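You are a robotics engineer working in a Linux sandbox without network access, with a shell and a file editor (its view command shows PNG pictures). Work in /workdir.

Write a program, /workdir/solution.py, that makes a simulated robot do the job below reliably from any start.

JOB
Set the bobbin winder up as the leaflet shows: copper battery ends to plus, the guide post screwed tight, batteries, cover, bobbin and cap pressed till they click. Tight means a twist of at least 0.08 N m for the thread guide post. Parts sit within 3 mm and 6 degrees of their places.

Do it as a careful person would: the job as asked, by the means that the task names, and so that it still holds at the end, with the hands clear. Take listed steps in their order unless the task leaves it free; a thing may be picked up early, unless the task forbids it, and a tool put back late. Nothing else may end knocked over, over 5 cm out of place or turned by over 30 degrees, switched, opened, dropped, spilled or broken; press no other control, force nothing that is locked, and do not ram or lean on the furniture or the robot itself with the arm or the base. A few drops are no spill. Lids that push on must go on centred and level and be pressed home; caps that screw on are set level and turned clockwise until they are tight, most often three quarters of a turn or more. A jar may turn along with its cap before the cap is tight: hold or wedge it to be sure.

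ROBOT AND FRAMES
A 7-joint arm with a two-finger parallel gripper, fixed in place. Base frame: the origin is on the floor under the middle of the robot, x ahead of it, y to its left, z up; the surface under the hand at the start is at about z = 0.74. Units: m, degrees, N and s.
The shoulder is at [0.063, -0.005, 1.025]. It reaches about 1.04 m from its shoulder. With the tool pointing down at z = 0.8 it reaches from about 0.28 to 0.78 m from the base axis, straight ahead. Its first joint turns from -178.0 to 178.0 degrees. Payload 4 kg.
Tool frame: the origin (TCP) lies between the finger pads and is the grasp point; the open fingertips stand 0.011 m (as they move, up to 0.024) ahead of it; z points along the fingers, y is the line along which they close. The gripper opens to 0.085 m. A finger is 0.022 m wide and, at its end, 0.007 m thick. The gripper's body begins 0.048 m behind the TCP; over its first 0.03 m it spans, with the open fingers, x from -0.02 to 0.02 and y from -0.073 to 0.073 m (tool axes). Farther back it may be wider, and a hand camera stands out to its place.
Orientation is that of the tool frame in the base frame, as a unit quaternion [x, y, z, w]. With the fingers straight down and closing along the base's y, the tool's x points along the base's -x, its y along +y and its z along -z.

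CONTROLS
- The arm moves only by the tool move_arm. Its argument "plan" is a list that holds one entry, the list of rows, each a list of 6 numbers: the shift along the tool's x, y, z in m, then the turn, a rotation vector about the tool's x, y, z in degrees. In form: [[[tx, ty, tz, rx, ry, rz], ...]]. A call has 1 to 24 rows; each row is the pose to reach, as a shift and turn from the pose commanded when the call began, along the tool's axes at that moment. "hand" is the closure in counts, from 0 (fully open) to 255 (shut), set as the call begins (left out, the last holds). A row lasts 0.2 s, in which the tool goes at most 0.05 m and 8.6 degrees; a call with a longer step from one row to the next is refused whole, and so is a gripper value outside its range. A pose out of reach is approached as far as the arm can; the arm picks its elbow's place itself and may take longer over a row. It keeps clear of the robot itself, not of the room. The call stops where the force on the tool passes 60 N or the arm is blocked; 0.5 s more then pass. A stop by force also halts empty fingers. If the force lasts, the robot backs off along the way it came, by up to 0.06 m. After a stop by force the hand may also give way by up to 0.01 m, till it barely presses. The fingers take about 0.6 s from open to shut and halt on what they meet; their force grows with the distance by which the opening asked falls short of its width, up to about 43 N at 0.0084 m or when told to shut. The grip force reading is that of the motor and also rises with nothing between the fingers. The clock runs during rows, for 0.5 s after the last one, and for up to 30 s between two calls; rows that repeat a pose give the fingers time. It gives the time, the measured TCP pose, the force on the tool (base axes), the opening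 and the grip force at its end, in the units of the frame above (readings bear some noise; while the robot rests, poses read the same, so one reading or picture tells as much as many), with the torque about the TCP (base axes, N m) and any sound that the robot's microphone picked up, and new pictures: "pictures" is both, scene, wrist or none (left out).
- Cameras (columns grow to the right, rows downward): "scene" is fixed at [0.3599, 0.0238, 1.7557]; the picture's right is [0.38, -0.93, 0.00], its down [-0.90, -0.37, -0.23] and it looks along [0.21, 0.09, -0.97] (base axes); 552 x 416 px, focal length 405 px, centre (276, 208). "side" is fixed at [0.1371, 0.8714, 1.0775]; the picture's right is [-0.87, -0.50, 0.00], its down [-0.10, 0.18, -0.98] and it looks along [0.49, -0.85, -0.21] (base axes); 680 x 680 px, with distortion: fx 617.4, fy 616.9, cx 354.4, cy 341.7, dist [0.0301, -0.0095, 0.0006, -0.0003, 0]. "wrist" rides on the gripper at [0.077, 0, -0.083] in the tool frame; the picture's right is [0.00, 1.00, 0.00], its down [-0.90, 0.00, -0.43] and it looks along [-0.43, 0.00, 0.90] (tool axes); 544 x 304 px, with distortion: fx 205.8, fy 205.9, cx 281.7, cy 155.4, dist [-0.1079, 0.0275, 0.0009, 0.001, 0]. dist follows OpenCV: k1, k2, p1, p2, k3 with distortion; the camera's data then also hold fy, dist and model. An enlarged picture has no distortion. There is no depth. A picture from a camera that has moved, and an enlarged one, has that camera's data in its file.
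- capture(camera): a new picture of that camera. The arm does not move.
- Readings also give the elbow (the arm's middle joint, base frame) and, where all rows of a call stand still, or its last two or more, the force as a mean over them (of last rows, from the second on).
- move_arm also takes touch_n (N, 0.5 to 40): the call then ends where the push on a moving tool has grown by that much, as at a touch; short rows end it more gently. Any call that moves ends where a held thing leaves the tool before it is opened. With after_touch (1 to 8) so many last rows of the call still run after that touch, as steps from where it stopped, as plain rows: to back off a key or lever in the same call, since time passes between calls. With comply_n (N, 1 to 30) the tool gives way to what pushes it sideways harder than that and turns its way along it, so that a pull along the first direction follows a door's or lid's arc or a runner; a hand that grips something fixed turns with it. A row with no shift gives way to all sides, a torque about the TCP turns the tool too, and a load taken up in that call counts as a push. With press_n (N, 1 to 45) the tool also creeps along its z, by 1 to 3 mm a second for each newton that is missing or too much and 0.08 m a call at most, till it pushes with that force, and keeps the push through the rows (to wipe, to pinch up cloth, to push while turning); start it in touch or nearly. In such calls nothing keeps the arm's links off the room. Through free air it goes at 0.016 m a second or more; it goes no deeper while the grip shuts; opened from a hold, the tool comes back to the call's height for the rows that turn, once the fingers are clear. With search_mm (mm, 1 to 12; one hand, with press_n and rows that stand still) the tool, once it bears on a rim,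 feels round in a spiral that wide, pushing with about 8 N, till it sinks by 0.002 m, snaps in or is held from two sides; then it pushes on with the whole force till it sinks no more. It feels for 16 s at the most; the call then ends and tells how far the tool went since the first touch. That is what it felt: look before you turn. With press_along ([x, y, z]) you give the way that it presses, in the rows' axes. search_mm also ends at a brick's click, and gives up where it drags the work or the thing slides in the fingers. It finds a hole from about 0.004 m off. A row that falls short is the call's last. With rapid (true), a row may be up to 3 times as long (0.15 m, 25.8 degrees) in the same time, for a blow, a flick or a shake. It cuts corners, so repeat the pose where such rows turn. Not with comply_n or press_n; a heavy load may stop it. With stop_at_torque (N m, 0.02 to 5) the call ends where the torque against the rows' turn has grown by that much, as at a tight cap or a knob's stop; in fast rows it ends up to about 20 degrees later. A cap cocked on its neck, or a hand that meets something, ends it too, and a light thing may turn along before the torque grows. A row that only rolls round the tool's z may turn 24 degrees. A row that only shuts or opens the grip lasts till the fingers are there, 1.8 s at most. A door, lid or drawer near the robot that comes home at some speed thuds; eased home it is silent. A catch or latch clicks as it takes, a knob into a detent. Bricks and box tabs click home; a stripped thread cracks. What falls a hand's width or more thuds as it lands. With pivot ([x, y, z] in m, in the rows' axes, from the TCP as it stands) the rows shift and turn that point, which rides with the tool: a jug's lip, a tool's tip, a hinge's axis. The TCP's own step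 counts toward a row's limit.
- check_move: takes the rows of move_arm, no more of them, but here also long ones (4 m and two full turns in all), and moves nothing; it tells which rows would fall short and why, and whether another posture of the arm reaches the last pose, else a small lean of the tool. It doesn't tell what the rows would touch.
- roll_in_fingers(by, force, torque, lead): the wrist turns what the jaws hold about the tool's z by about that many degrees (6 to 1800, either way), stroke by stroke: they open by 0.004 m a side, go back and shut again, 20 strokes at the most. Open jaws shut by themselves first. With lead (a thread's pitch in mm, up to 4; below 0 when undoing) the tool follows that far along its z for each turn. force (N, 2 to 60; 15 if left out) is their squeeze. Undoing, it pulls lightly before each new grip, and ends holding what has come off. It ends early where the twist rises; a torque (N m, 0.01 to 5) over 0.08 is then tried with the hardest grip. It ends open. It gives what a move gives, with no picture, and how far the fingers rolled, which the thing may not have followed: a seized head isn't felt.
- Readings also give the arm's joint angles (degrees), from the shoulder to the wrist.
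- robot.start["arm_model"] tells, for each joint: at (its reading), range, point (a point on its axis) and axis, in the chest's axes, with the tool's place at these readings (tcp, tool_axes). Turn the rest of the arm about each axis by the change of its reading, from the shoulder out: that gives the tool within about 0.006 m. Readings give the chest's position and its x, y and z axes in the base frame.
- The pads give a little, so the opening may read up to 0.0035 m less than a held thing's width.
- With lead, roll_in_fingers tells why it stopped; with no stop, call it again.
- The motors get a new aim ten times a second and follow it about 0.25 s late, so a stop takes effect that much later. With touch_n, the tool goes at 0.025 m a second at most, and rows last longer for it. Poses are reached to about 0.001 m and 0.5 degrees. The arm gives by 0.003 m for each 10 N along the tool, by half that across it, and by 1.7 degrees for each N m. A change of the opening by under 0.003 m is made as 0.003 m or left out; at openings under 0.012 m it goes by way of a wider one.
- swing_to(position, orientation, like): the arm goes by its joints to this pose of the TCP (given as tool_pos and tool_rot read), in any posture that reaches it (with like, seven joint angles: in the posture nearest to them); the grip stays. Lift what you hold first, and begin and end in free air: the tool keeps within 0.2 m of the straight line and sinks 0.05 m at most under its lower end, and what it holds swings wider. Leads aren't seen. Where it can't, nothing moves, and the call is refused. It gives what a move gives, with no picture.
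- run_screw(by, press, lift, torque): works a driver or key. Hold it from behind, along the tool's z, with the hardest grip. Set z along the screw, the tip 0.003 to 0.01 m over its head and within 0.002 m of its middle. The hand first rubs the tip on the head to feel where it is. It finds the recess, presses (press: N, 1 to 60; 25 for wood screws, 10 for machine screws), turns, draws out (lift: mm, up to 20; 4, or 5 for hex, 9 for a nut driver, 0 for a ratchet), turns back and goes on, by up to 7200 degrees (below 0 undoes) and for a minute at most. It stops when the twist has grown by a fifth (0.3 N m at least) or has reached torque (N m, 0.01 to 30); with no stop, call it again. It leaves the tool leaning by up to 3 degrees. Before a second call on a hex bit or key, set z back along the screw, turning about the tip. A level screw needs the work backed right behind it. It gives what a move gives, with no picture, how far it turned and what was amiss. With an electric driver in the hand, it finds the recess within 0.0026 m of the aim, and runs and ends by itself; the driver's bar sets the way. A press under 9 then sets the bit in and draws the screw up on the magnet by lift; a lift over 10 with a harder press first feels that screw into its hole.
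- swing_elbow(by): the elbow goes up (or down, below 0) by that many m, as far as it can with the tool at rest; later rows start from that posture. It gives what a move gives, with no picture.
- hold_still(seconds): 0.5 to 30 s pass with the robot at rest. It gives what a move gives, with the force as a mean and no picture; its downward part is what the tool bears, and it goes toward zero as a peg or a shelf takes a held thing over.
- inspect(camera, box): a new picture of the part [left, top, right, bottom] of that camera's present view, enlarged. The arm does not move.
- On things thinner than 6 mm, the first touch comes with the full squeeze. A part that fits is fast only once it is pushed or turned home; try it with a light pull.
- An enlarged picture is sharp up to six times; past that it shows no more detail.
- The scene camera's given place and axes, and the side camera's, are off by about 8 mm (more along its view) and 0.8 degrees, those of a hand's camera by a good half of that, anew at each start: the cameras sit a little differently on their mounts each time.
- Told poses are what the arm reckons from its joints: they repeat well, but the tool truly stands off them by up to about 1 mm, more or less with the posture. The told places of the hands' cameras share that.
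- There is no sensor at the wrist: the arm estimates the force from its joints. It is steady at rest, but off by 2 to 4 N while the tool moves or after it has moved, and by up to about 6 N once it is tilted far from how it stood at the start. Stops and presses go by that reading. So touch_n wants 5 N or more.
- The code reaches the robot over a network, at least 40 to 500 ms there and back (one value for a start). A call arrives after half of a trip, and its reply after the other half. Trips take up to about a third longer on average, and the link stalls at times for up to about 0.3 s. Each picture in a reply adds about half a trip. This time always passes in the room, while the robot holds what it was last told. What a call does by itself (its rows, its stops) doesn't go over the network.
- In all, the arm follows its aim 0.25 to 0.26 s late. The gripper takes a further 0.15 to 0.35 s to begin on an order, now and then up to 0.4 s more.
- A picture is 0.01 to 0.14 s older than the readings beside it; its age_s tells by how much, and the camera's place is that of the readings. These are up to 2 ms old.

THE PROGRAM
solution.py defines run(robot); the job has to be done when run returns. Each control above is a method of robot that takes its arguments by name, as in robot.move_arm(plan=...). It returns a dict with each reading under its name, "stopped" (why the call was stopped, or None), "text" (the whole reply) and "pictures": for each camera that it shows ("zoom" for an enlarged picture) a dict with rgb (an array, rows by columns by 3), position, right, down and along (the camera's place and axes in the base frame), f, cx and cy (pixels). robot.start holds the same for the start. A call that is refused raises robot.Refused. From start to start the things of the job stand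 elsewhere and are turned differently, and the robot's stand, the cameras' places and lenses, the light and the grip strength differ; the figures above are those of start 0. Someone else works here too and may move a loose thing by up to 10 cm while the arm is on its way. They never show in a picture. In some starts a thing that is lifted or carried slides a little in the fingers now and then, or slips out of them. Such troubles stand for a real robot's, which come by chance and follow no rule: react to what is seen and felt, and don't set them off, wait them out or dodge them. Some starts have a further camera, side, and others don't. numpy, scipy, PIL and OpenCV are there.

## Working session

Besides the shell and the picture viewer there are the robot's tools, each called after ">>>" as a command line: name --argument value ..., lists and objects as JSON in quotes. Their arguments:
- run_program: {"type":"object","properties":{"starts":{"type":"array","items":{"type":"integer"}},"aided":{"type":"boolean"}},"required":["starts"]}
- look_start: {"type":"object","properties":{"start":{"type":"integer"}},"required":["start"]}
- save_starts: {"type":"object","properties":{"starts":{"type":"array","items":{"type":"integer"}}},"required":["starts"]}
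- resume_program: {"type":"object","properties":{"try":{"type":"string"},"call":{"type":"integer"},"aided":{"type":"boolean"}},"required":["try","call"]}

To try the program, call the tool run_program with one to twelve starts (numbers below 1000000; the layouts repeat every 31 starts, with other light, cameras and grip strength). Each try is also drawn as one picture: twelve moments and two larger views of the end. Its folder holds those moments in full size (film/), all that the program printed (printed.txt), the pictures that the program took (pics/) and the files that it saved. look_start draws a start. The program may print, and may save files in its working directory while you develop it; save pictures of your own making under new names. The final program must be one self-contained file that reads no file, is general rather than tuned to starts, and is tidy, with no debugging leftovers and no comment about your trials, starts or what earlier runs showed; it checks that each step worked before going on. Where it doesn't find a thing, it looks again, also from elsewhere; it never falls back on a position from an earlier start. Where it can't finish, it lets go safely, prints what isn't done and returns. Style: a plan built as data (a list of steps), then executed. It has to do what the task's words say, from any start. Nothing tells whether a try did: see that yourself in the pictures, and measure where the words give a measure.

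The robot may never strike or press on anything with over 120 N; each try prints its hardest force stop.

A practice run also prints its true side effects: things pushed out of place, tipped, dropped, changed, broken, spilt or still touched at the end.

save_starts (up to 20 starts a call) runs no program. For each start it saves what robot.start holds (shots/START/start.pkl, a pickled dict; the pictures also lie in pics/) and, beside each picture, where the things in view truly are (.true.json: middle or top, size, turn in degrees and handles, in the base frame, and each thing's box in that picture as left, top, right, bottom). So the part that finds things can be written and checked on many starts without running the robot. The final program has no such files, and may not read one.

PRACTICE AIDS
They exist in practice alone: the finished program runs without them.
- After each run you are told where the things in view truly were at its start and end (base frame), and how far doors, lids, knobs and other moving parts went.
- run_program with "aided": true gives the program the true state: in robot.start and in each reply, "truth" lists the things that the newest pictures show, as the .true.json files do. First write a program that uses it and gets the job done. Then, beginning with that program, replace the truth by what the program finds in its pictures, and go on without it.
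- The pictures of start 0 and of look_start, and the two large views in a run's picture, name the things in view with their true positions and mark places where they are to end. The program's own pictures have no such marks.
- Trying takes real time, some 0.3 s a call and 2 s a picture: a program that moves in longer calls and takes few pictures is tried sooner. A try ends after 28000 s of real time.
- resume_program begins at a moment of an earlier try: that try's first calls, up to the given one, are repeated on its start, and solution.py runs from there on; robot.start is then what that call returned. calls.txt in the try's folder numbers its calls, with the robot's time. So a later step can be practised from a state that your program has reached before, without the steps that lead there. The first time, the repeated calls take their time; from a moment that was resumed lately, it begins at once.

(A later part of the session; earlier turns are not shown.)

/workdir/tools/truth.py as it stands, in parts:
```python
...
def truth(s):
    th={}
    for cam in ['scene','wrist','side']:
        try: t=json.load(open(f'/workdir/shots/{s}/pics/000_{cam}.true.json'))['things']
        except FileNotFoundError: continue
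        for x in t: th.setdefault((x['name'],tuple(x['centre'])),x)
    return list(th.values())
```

```bash
cd /workdir && cat src/25_fit.py src/30_models.py && cat exp/base.py exp/x.py mk.sh
```

```text
def support(shape, pose, views):
    """The share of the shape's borders that the views bear out."""
    shares = []
    for view in views:
        scale = view.scale(pose.p) * MM
        outline = shape.outline(pose, view, 4)
        if len(outline) < 12:
            return 0.0
        slack = max(1.2, 0.3 * scale)
        offset, clear = view.edges(outline, 2 * slack)
        weight = np.where(outline.mix.any(1), 1, 0.4)
        shares.append(weight @ (clear * np.exp(-0.5 * (offset / slack) ** 2)) / weight.sum())
    return float(np.mean(shares))


def fit(shape, pose, views, reaches, give=(0.02, 0.02, 0.02, 30, 30, 30), frame=None, anchor=None, mount=False):
    """Move a shape till its borders lie on the edges in the views.

    `reaches` are the search widths of the rounds in mm. `give` is how far the pose may leave `anchor`
    (three shifts in m, three turns in degrees) along the axes `frame`. With `mount`, the error of the hand
    camera's mounting is found along with the pose and left in the views.
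    """
    anchor = anchor or pose
    frame = np.eye(3) if frame is None else frame
    prior = np.zeros((12, 12))
    prior[:6, :6] = np.kron(np.eye(2), frame.T) / np.r_[give[:3], np.radians(give[3:])][:, None]
    prior[6:, 6:] = np.diag([1 / 0.005] * 3 + [1 / 0.01] * 3) * (1 if mount else 1e6)
    for reach in reaches:
        matches = []
        for view in views:
            pixels = max(2.0, reach * MM * view.scale(pose.p))
            outline = shape.outline(pose, view, 5)
            if len(outline):
                offset, clear = view.edges(outline, pixels)
                matches.append((view, outline, outline.pixel + offset[:, None] * outline.normal, clear, pixels))
        for _ in range(4):
            own = views[0].mount
            state = np.r_[pose.p - anchor.p, np.radians(turn_of(pose.R @ anchor.R.T)), own.p, np.radians(turn_of(own.R))]
            state[6:] *= mount
            H, g = prior.T @ prior, prior.T @ prior @ state
            for view, outline, found, clear, pixels in matches:
                points, camera = pose(outline.local), view.camera
                pixel, depth = view.project(points)
                miss = np.sum((pixel - found) * outline.normal, axis=1)
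                pull = np.c_[outline.normal * view.f, -np.sum((pixel - view.centre) * outline.normal, axis=1)]
                pull /= np.maximum(depth, 0.02)[:, None]
                world = pull @ camera.R.T
                J = np.c_[world, np.cross(points - pose.p, world), -pull, -np.cross(camera.inv(points), pull)]
                soft = max(0.7, pixels / 4)
                weight = clear / (1 + (miss / soft) ** 2) / (4 * soft ** 2)
                H += J.T @ (J * weight[:, None])
                g += J.T @ (miss * weight)
            step = -np.linalg.solve(H, g)
            pose = Pose(pose.p + step[:3], Rotation.from_rotvec(step[3:6]).as_matrix() @ pose.R)
            if mount:
                own = own @ Pose(step[6:9], Rotation.from_rotvec(step[9:]).as_matrix())
                for view in views:
                    view.mount = own
    return pose


# ---------------------------------------------------------------- the winder and its parts (sizes in mm)

BAY, SPINDLE, STUD, PIN = (48, 2), (-12, -24), (-66, -26), (-52, 24)
SLOTS = (BAY[1] - 12.8, BAY[1] + 12.8)


def winder_shape():
    """The winder; its origin is the middle of its deck, and x points to the battery bay."""
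    x = BAY[0]
    pieces = [block("white", (-95, 95), (-50, 50), (-30, 0), 5.8),
              lathe("teal", (7.9, 0), (7.9, 7.4), at=SPINDLE),
              lathe("chrome", (3, 7.4), (3, 17.7), (1.8, 19.7), at=SPINDLE),
              lathe("chrome", (7.1, 0), (7.1, 2.9), at=STUD),
              lathe("chrome", (2.6, 2.9), (2.6, 10), (2, 11), at=STUD),
              lathe("chrome", (3, 0), (3, 52), (1.7, 54), at=PIN)]
    for side, y in zip((-1, 1), SLOTS):
        pieces += [block("black", (x + side * 26.5, x + side * 30), (BAY[1] - 23.8, BAY[1] + 23.8), (0, 15.6)),
                   block("black", (x - 14, x + 1.7), (y - 7, y + 7), (0.1, 0.1)),
                   block("copper", (x + 1.7, x + 14), (y - 7, y + 7), (0.1, 0.1)),
                   block("white", (x + 4.5, x + 11.5), (y - 1, y + 1), (0.2, 0.2)),
                   block("white", (x + 7, x + 9), (y - 3.5, y + 3.5), (0.2, 0.2)),
                   block("white", (x - 11.2, x - 4.8), (y - 1, y + 1), (0.2, 0.2))]
        for end in (-1, 1):
            span = (x + end * 15.1, x + end * 20.9)
            pieces.append(block("chrome", span, (y - 7.6, y + 7.6), (0, 3.7)))
            pieces += [block("black", span, (y + s * 7.6, y + s * 10.6), (0, 11.3)) for s in (-1, 1)]
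    return Shape(*pieces)


WINDER = winder_shape()
BATTERY = Shape(lathe("blue", (6.6, -25), (7.2, -24.4), (7.2, 11)), lathe("copper", (7.2, 11), (7.2, 23.5), (6.4, 24.3)))
COVER = Shape(block("teal", (-34, 34), (-27.6, 27.6), (-13.2, 12.5), 3.4))
POST = Shape(lathe("chrome", (7, -16), (7, -7)), lathe("chrome", (7, -7), (10, -4.8), (3, -2.8)),
             lathe("chrome", (3, -1.9), (10, 0.1)), lathe("black", (10, 0.1), (11, 2.6), (11, 16)))
BOBBIN = Shape(lathe("steel", (10.35, -4.9)), lathe("steel", (4.3, -4.9), (4.3, 5.8)), lathe("steel", (10.35, 5.85)),
               lathe("black", (3.2, 5.9)))
SPOOL = Shape(lathe("black", (3.6, -21.1)), lathe("white", (16, -21), (16, -18)), lathe("red", (15, -18), (15, 18)),
              lathe("white", (16, 18), (16, 21)), lathe("black", (3.6, 21.1)))
CAP = Shape(lathe("teal", (15, -8), (15, -6.2), (8.6, -3.9)), lathe("teal", (8.6, -3.9), (8.2, 7), (7.2, 8)),
            lathe("black", (3.2, 8.1)))
import numpy as np, cv2, pickle
from scipy.spatial.transform import Rotation as Ro
np.set_printoptions(precision=4,suppress=True,linewidth=200)
Z=np.array([0,0,1.])
def rot(v): return Ro.from_rotvec(np.radians(v)).as_matrix()
def rotz(a): return rot([0,0,a])
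DOWN=np.diag([-1.,1,-1])
def down(yaw,tilt=0): return rotz(yaw)@DOWN@rot([0,tilt,0])
CAMP=np.array([0.077,0,-0.0838]); CAMA=np.array([-0.4305,0,0.9026])
class Arm:
    def __init__(s,robot):
        s.r=robot; s.take(robot.start); s.log=[]; s.cp=s.p.copy(); s.cR=s.R.copy()
    def take(s,r):
        s.last=r
        if 'tool_pos' in r:
            s.p=np.array(r['tool_pos']); s.R=Ro.from_quat(r['tool_rot']).as_matrix(); s.q=np.array(r['joint angles']); s.w=r['width']; s.F=np.array(r['force'])
        return r
    def show(s,tag=''):
        r=s.last
        print(tag,'t',r['clock'],'p',s.p*1000,'dR',Ro.from_matrix(s.cR.T@s.R).as_rotvec(degrees=True).round(2),'F',r['force'],'T',r['wrist_torque'],'w',r['width'],'g',r['grasp_force'],'stop',r['stopped'],'|',[l for l in r['text'].split('\n') if l.split(':')[0] not in ('clock','tool_pos','tool_rot','force','wrist_torque','width','grasp_force','joint angles','elbow','chest position','chest axes')])
    def go(s,p,R=None,step=0.04,turn=8,hold=0,**k):
        R=s.cR if R is None else R
        p=np.array(p,float)
        d=p-s.cp; w=Ro.from_matrix(s.cR.T@R).as_rotvec(degrees=True)
        n=max(1,int(np.ceil(max(np.linalg.norm(d)/step,np.linalg.norm(w)/turn))))
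        p0,R0=s.cp.copy(),s.cR.copy()
        P=[(p0+d*i/n,R0@rot(w*i/n)) for i in range(1,n+1)]; P+=[P[-1]]*hold
        for i in range(0,len(P),24):
            rows=[[*map(float,s.cR.T@(a-s.cp)),*map(float,Ro.from_matrix(s.cR.T@b).as_rotvec(degrees=True))] for a,b in P[i:i+24]]
            r=s.take(s.r.move_arm(plan=[rows],**k))
            s.cp,s.cR=P[i:i+24][-1]
            if r['stopped']:
                s.cp,s.cR=s.p.copy(),s.R.copy(); break
        return r
    def sync(s): s.cp,s.cR=s.p.copy(),s.R.copy()
    def hand(s,c,n=5):
        return s.take(s.r.move_arm(plan=[[[0]*6]*n],hand=int(c)))
    def aim(s,target,yaw,tilt,dist,up=0):
        R=down(yaw,tilt); a=R@rot([0,up,0])@CAMA
        s.go(np.array(target)-a*dist-R@CAMP,R,hold=1)
    def zoom(s,target,size,tag):
        C=s.R@np.array([[0,-0.9026,-0.4305],[1,0,0],[0,-0.4305,0.9026]]); c=s.p+s.R@CAMP
        x=C.T@(np.array(target)-c); u=x[:2]/x[2]; r2=u@u; u=u*(1-0.1079*r2+0.0275*r2*r2)*205.8+[281.7,155.4]
        h=max(size/x[2]*205.8/2,25.4); w=h*544/304
        u=np.clip(u,[w,h],[544-w,304-h])
        r=s.r.inspect(camera='wrist',box=[float(u[0]-w),float(u[1]-h),float(u[0]+w),float(u[1]+h)])
        return s.keep(r['pictures']['zoom'],tag)
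    def keep(s,p,tag):
        p=dict(p); p.update(tag=tag,tp=s.p.copy(),tR=s.R.copy(),q=s.q.copy(),w=s.w); s.log.append(p); return p
    def save(s): pickle.dump(s.log,open('log.pkl','wb'))
MOUNT=Pose([0.002844,-0.000758,0.002678],Rotation.from_rotvec([-0.021,-0.16,-0.066],degrees=True).as_matrix())
WP=Pose([0.650492,0.099472,0.780025],turn(Z,92.551))
def tip(w):
    s=0.0371-(0.085-w)/2; return 0.011+np.sqrt(0.0568**2-s*s)-0.043
def cnt(w): return int(round(255*(1-w/0.0853)))
def look(a,pt,size,tag): return View(a.zoom(pt,size,tag),MOUNT)
def snap(a,pt,tag,half=40):
    p=a.r.start['pictures']['side'] if 'pictures' in a.r.start and 'side' in a.r.start['pictures'] else SIDE
    d=np.array(pt)-SIDE['position']; u=np.array([d@SIDE['right'],d@SIDE['down']])/(d@SIDE['along'])*SIDE['f']+[SIDE['cx'],SIDE['cy']]
    z=a.r.inspect(camera='side',box=[float(u[0]-57),float(u[1]-57),float(u[0]+57),float(u[1]+57)])['pictures']['zoom']
    z=dict(z); z['rgb']=np.clip(z['rgb'][150:530].astype(float)*1.5,0,255).astype(np.uint8); a.keep(z,tag)
SIDE=dict(position=np.array([0.1371,0.8714,1.0775]),right=np.array([-0.866,-0.5001,0]),down=np.array([-0.1045,0.1811,-0.9779]),along=np.array([0.489,-0.8469,-0.2091]),f=617.4,cx=354.4,cy=341.7)
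def exact(a,p,R):
    a.go(p,R,hold=1)
    a.go(a.cp+(p-a.p),R@a.R.T@a.cR,hold=1)
    print('   exact err',(a.p-p)*1000,turn_of(a.R@R.T))
def inhand(a,shape,guess,size,tag):
    T=Pose(a.p,a.R); v=look(a,(T@guess).p,size,tag)
    P=fit(shape,T@guess,[v],(3,2,1,0.5),give=(0.003,0.0005,0.001,2,5,2),frame=a.R)
    h=T.inv@P; print('inhand',tag,h.p*1000,'was',guess.p*1000,turn_of(h.R@guess.R.T),support(shape,P,[v])); return h
def press(a,n,rows=8,**k):
    r=a.take(a.r.move_arm(plan=[[[0]*6]*rows],press_n=n,**k)); a.show(f'press {n}'); return r
def tip(w):
    s=0.0371-(0.085-w)/2; return 0.0107+0.95*(np.sqrt(0.0568**2-s*s)-0.043)
def show(s,tag=''):
    r=s.last
    ex=[l[:90] for l in r['text'].split('\n') if l.split(':')[0] not in ('clock','tool_pos','tool_rot','force','wrist_torque','width','grasp_force','joint angles','elbow','chest position','chest axes','mean force') and not l.startswith('joints allow')]
    print(tag,'t',r['clock'],'p',(s.p*1000).round(1),'F',r['force'],'T',r['wrist_torque'],'w',r['width'],'g',r['grasp_force'],ex)
Arm.show=show
def push(a,d,n,step=0.001,tag=''):
    r=a.go(a.cp-Z*d,step=step*1.001,touch_n=n); a.show(f'push {n} {tag}'); return r
def grab(a,shape,P,size,R,off,w,tag,close=255,give=(.01,.01,.0002,.1,.1,10)):
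    a.go([a.cp[0],a.cp[1],0.9]); a.hand(cnt(w)); a.go([*(P.p+off)[:2],0.9],R); a.go(P.p+off-R[:,2]*0.06,hold=1)
    v=look(a,P.p,size,tag); P=fit(shape,P,[v],(3,2,1,.5),give=give); print(tag,P.p*1000,P.axis,support(shape,P,[v]))
    exact(a,P.p+off,R); a.hand(close); a.show('grip'); h=Pose(a.p,a.R).inv@P
    a.go([a.cp[0],a.cp[1],0.9],hold=1); return inhand(a,shape,h,size,'held')
def over(a,h,local,R,tag,gap):
    global WP
    a.go([*(WP(local)-R@h.p)[:2],0.9],R); a.go(WP(local)-R@h.p+Z*(gap+0.02),R,hold=1); a.show(f'over {a.q}')
    v=look(a,WP(local),0.12,'over'); W=fit(WINDER,WP,[v],(3,2,1,.5),give=(.01,.01,.0005,.05,.05,10)); print('W',(W.p-WP.p)*1000,turn_of(W.R@WP.R.T),support(WINDER,W,[v])); WP=W
    goal=W(local)-R@h.p
    exact(a,goal+Z*gap,R); snap(a,W(local),'before'); print('goal',goal*1000); return goal
def free(a,w,pt,tag):
    a.hand(cnt(w)); a.show('open'); a.go(a.cp+Z*0.05,step=0.01,hold=1); a.show('up'); a.sync(); snap(a,pt,tag)
cat src/10_geom.py src/20_vision.py src/25_fit.py src/30_models.py exp/base.py exp/x.py $1 > solution.py
```

```bash
cd /workdir && cat exp/e5.py exp/e6.py; cat tools/truth.py tools/dims.py tools/mont.py tools/logm.py; ls shots/0 shots/0/pics; python3 -c "
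import json;print(json.dumps(json.load(open('shots/0/pics/000_scene.true.json')),indent=0)[:3500])"
```

```text
def run(robot):
    a=Arm(robot)
    a.go([0.55,0.1,0.95],down(-90))
    for i,(bx,slot) in enumerate([(0.5625,SLOTS[1]),(0.6125,SLOTS[0])]):
        h=grab(a,BATTERY,Pose([bx,-0.07,0.757],align(Z,-Y)),0.07,down(-90),Z*(0.0235-0.004),0.03,'bat')
        a.go([0.6,0.05,0.9],down(-180))
        g=over(a,h,np.array([BAY[0],slot,10.9])*MM,down(heading(WP.R[:,0])),'bat',0.012)
        push(a,0.018,6); push(a,0.023,20); push(a,0.023,20)
        a.go(a.cp+Z*0.002,step=0.0005,hold=2); a.show('pull')
        free(a,0.019,WP.p,'bat')
        a.go(a.cp+Z*0.05); a.go([0.6,0.05,0.9],down(-180)); a.go([0.6,0.05,0.9],down(-90))
    a.go([0.5,0.0,0.9],down(-172))
    h=grab(a,COVER,Pose([0.4785,-0.0006,0.7526],turn(Z,8.18)),0.12,down(-171.8),Z*(tip(0.055)-0.004),0.08,'cover')
    g=over(a,h,np.array([*BAY,12])*MM,down(heading(WP.R[:,0])),'cover',0.022)
    push(a,0.028,6,0.002); push(a,0.023,15); push(a,0.023,25)
    a.go(a.cp+Z*0.002,step=0.0005,hold=2); a.show('pull')
    free(a,0.07,WP.p,'cover')
    a.go([0.55,0.15,0.92],down(-150))
    P=Pose([0.523,0.2099,0.761],align(Z,unit([-0.712,-0.702,0])))
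    R=down(heading(P.axis),55)
    off=P.axis*0.009+Z*0.002-R[:,2]*0.016
    h=grab(a,POST,P,0.06,R,off,0.04,'post')
    R=down(-60,-35); S=Pose([0.56,0.30,0.750+0.016])
    R=align(R@h.axis,Z)@R
    a.go([0.55,0.28,0.9],down(-100)); a.go(S.p-R@h.p+Z*0.1,R); a.go(S.p-R@h.p+Z*0.01,R,hold=1); snap(a,S.p,'stand')
    push(a,0.015,5,0.001); a.hand(cnt(0.035)); a.show('open'); a.go(a.cp-R[:,2]*0.05,step=0.01,hold=1); a.sync(); snap(a,S.p,'stood')
    h=grab(a,POST,S,0.06,down(-150),Z*(0.003+0.0235),0.04,'post2',give=(.01,.01,.0002,.1,.1,.1))
    g=over(a,h,np.array([*STUD,19])*MM,down(-180),'post',0.012)
    push(a,0.018,6); snap(a,WP([-0.066,-0.026,0.02]),'on stud')
    for i in range(2):
        r=a.take(robot.roll_in_fingers(by=720,lead=1.0,torque=0.12,force=25)); a.show('roll'); print(r['text'][:600]); snap(a,WP([-0.066,-0.026,0.02]),'rolled')
    a.sync(); free(a,0.035,WP([-0.066,-0.026,0.02]),'post')
    a.save()
def wfit(a,tag):
    global WP
    v=look(a,WP([-0.03,0,0]),0.14,tag); W=fit(WINDER,WP,[v],(5,3,2,1,.5),give=(.01,.01,.0005,.05,.05,10)); print('W',(W.p-WP.p)*1000,turn_of(W.R@WP.R.T),support(WINDER,W,[v])); WP=W
def run(robot):
    global WP
    a=Arm(robot); WP=Pose([0.649,0.098,0.780],turn(Z,93.2))
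    S=WP(np.array([*STUD,19])*MM)
    a.go(S+Z*0.07,down(-170),hold=1); wfit(a,'w')
    S=WP(np.array([*STUD,19])*MM)
    exact(a,S+Z*0.0255,down(-170)); a.hand(255); a.show('grip')
    for i in range(12):
        a.go(a.cp,rotz(-1.0)@a.cR,turn=0.25,hold=2); a.show(f'turn {i} {heading(a.R[:,1]):.2f}')
        if i%3==2: wfit(a,'w')
    a.hand(cnt(0.035)); a.go(a.cp+Z*0.05,hold=1); a.sync(); wfit(a,'w')
    a.go([0.6,0.2,0.92],down(-80))
    B=Pose([0.7912,0.2792,0.7468]); R=down(-60); R=turn([0.33,-0.94,0],22)@R
    R=down(10,-20)
    a.go([0.65,0.2,0.92],down(0,-20))
    h=grab(a,BOBBIN,B,0.05,R,-R[:,2]*0.016+Z*0.005,0.04,'bob',give=(.01,.01,.0002,.1,.1,.1))
    g=over(a,h,np.array([*SPINDLE,7.4+5.85])*MM,down(-20,-20),'bob',0.016)
    push(a,0.024,6); push(a,0.023,15); push(a,0.023,25)
    free(a,0.035,WP([-0.012,-0.024,0.02]),'bob')
    a.go([0.55,0.2,0.92],down(-100))
    h=grab(a,SPOOL,Pose([0.482,0.329,0.762]),0.07,down(-150),Z*(0.0225+0.002),0.05,'spool',give=(.01,.01,.0002,.1,.1,.1))
    a.go([0.55,0.2,0.93],down(-130))
    g=WP(np.array([*PIN,21])*MM)
    go=a.go
    a.go=lambda p,*x,**k: go([p[0],p[1],0.93 if p[2]==0.9 else p[2]],*x,**k)
    g=over(a,h,np.array([*PIN,21])*MM,down(-130),'spool',0.058)
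    push(a,0.064,6,0.002); push(a,0.023,10)
    free(a,0.045,WP([-0.052,0.024,0.03]),'spool')
    h=grab(a,CAP,Pose([0.4884,0.1455,0.749]),0.05,down(-150),Z*(0.0235-0.002),0.035,'cap',give=(.01,.01,.0002,.1,.1,.1))
    g=over(a,h,np.array([*PIN,50])*MM,down(-130),'cap',0.016)
    push(a,0.024,6); push(a,0.023,15); push(a,0.023,25)
    free(a,0.035,WP([-0.052,0.024,0.04]),'cap')
    a.save()
import json
def truth(s):
    th={}
    for cam in ['scene','wrist','side']:
        try: t=json.load(open(f'/workdir/shots/{s}/pics/000_{cam}.true.json'))['things']
        except FileNotFoundError: continue
        for x in t: th.setdefault((x['name'],tuple(x['centre'])),x)
    return list(th.values())
import sys,pickle,cv2,numpy as np
exec(open('/workdir/src/10_geom.py').read()+open('/workdir/src/20_vision.py').read())
from scipy.optimize import least_squares
np.set_printoptions(precision=3,suppress=True,linewidth=200)
def draw(v,shape,pose,reach=3,sc=1):
    im=cv2.resize(np.clip(v.rgb[...,::-1]*1.25,0,255).astype(np.uint8),None,fx=sc,fy=sc,interpolation=cv2.INTER_CUBIC)
    o=shape.outline(pose,v,5)
    if len(o):
        d,c=v.edges(o,reach)
        for p,dd,cc in zip(o.pixel,d,c): cv2.circle(im,tuple((((p+0.5)*sc-0.5)*16).astype(int)),12,(0,255,0) if cc>0.5 and abs(dd)<1.5 else (0,0,255),-1,cv2.LINE_AA,4)
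    return im
def sheet(ims,cols,name='/workdir/v/a.png'):
    ims=list(ims)
    while len(ims)%cols: ims.append(ims[0]*0)
    cv2.imwrite(name,np.vstack([np.hstack(ims[i:i+cols]) for i in range(0,len(ims),cols)]))
def fitdims(build,D,free,pose,views,groups,mount,posesig,fitmount,reaches=(10,6,4,3,3),gsig=0.15):
    ng=max(groups)+1; G=np.zeros((ng,3))
    for reach in reaches:
        sh=build(D); data=[]
        for v,g in zip(views,groups):
            v.mount=mount; P=pose.moved(G[g]*MM); o=sh.outline(P,v,5)
            if not len(o): continue
            d,c=v.edges(o,reach); data.append((v,g,o,o.pixel+d[:,None]*o.normal,c,v.scale(pose.p)*MM))
        def un(x):
            D2=dict(D); D2.update({k:D[k]+x[12+i] for i,k in enumerate(free)})
            return D2,Pose(pose.p+x[:3]*MM,Rotation.from_rotvec(x[3:6]*0.01).as_matrix()@pose.R),mount@Pose(x[6:9]*MM,Rotation.from_rotvec(x[9:12]*0.01).as_matrix()),x[12+len(free):].reshape(-1,3)
        def res(x):
            D2,P,M,G2=un(x); pts=build(D2).points; r=[]
            for v,g,o,u,c,s in data:
                v.mount=M; a,b=o.rows[:,1].astype(int),o.rows[:,2].astype(int)
                loc=pts[a]+o.rows[:,3:]*(pts[b]-pts[a])
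                e=((v.project(P(loc)+G2[g]*MM)[0]-u)*o.normal).sum(1)
                sg=reach/5; r.append(c*np.sign(e)*sg*np.sqrt(np.log1p((e/sg)**2)))
            return np.r_[np.concatenate(r),x[:6]/posesig,x[6:12]*(0.1 if fitmount else 1e3),x[12:12+len(free)]*0.3,G2.ravel()/gsig*2]
        s=least_squares(res,np.r_[np.zeros(12+len(free)),G.ravel()],max_nfev=8)
        D,pose,mount,G=un(s.x)
    for v in views: v.mount=mount
    print({k:round(float(D[k]),2) for k in free}); print('pose',pose.p*1000,turn_of(pose.R),'axis',pose.axis,'mount',mount.p*1000,turn_of(mount.R),'rms',np.sqrt(np.mean(s.fun**2)), 'G',G.std(0))
    return D,pose,mount,G
import sys, cv2, numpy as np
# usage: mont.py out cols cellw files...
out=sys.argv[1]; cols=int(sys.argv[2]); w=int(sys.argv[3]); fs=sys.argv[4:]
ims=[]
for f in fs:
    im=cv2.imread(f); s=w/im.shape[1]
    im=cv2.resize(im,None,fx=s,fy=s,interpolation=cv2.INTER_AREA if s<1 else cv2.INTER_CUBIC)
    im=im[:, :w] if im.shape[1]>=w else np.pad(im,((0,0),(0,w-im.shape[1]),(0,0)))
    lab='/'.join(f.split('/')[-3:]).replace('pics/','').replace('.png','')
    cv2.putText(im,lab,(3,12),0,0.4,(0,255,255),1)
    ims.append(im)
h=max(i.shape[0] for i in ims)
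ims=[np.pad(i,((0,h-i.shape[0]),(0,0),(0,0))) for i in ims]
while len(ims)%cols: ims.append(np.zeros_like(ims[0]))
cv2.imwrite(out,np.vstack([np.hstack(ims[i:i+cols]) for i in range(0,len(ims),cols)]))
import sys,pickle,cv2,numpy as np
L=pickle.load(open(sys.argv[1],'rb')); cols=int(sys.argv[2]); sc=float(sys.argv[3])
idx=[int(i) for i in sys.argv[4:]] or range(len(L))
ims=[]
for i in idx:
    im=cv2.resize(L[i]['rgb'][...,::-1],(int(544*sc),int(304*sc)),interpolation=cv2.INTER_CUBIC if sc>1 else cv2.INTER_AREA)
    cv2.putText(im,f"{i} {L[i]['tag']}",(3,12),0,0.45,(0,255,255),1); ims.append(im)
while len(ims)%cols: ims.append(ims[0]*0)
cv2.imwrite('/workdir/v/a.png',np.vstack([np.hstack(ims[i:i+cols]) for i in range(0,len(ims),cols)]))
shots/0:
pics
start.pkl

shots/0/pics:
000_scene.json
000_scene.png
000_scene.true.json
000_side.json
000_side.png
000_side.true.json
000_wrist.json
000_wrist.png
000_wrist.true.json
{
"time_s": 0.0,
"things": [
{
"name": "bobbin winder",
"centre": [
0.651,
0.1,
0.791
],
"size": [
0.19,
0.1,
0.084
],
"yaw": 92.0,
"tilt": 0,
"foot_top_z": [
0.749,
0.833
],
"box": [
253,
147,
336,
206
]
},
{
"name": "winding spool",
"centre": [
0.483,
0.329,
0.761
],
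"size": [
0.032,
0.03,
0.042
],
"yaw": -88.0,
"tilt": 0,
"foot_top_z": [
0.74,
0.782
],
"box": [
179,
197,
194,
207
]
},
{
"name": "battery",
"centre": [
0.563,
-0.07,
0.756
],
"size": [
0.05,
0.014,
0.015
],
"yaw": -90.0,
"tilt": 9,
"foot_top_z": [
0.748,
0.764
],
"box": [
335,
226,
356,
239
]
},
{
"name": "battery",
"centre": [
0.613,
-0.07,
0.756
],
"size": [
0.05,
0.014,
0.015
],
"yaw": -90.0,
"tilt": 9,
"foot_top_z": [
0.748,
0.764
],
"box": [
342,
208,
363,
220
]
},
{
"name": "battery cover",
"centre": [
0.479,
0.0,
0.752
],
"size": [
0.068,
0.055,
0.024
],
"yaw": 8.0,
"tilt": 0,
"foot_top_z": [
0.74,
0.764
],
"box": [
294,
238,
321,
270
]
},
{
"name": "thread guide post",
"centre": [
0.523,
0.21,
0.76
],
"size": [
0.022,
0.022,
0.032
],
"yaw": 43.0,
"tilt": 90,
"foot_top_z": [
0.749,
0.771
],
"box": [
230,
200,
242,
214
]
},
{
"name": "empty bobbin",
"centre": [
0.792,
0.28,
0.746
],
"size": [
0.021,
0.02,
0.012
],
"yaw": -134.0,
"tilt": 0,
"foot_top_z": [
0.74,
0.752
],
"box": [
246,
104,
254,
113
]
},
{
"name": "spool cap",
"centre": [
0.489,
0.146,
0.748
],
"size": [
0.03,
0.029,
0.016
],
"yaw": -125.0,
"tilt": 0,
"foot_top_z": [
0.74,
0.756
],
"box": [
249,
224,
260,
236
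]
},
{
"name": "bobbin winder board",
"centre": [
0.637,
0.12,
0.746
],
"size": [
0.54,
0.24,
0.012
],
"yaw": -90.0,
"tilt": 0,
"foot_top_z": [
0.74,
0.752
],
"box": [
171,
106,
399,
262
]
}
]
}
```

View /workdir/start0/pics/000_scene.png

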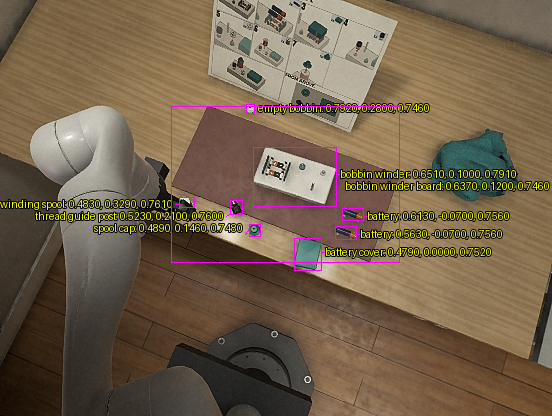

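```bash
cd /workdir && python3 tools/mont.py v/a.png 4 480 $(for i in $(seq 0 15); do echo shots/$i/pics/000_scene.png; done) && python3 tools/mont.py v/b.png 4 480 $(for i in $(seq 16 30); do echo shots/$i/pics/000_scene.png; done)
cat > tools/lay.py <<'E'
import sys; sys.path.insert(0,'tools')
from truth import truth
import numpy as np, pickle, json
for s in range(31):
    T=truth(s); st=pickle.load(open(f'shots/{s}/start.pkl','rb')); c=st['pictures']['scene']
    p=np.array(c['position']); a=np.array(c['along']); hit=p+a*(0.75-p[2])/a[2]
    g={}
    for t in T: g.setdefault(t['name'],[]).append(t)
    m=g['bobbin winder board'][0]
    f=lambda n:' '.join('(%.2f,%.2f,%s,t%s)'%(*t['centre'][:2],int(t.get('yaw',999)),t.get('tilt')) for t in g.get(n,[]))
    print(s,'hit %.2f %.2f'%tuple(hit[:2]),'tool',np.round(st['tool_pos'],2),'mat',f('bobbin winder board'),'W',f('bobbin winder'),'other',[ (k,np.round(v[0]['centre'],2).tolist()) for k in g for v in [g[k]] if k not in('bobbin winder board','bobbin winder','battery','winding spool','battery cover','thread guide post','empty bobbin','spool cap')])
E
python3 tools/lay.py
```

```text
0 hit 0.58 0.11 tool [0.43 0.29 1.01] mat (0.64,0.12,-90,t0) W (0.65,0.10,92,t0) other []Traceback (most recent call last):
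  File "/workdir/tools/lay.py", line 9, in <module>
    m=g['bobbin winder board'][0]
      ~^^^^^^^^^^^^^^^^^^^^^^^
KeyError: 'bobbin winder board'
```

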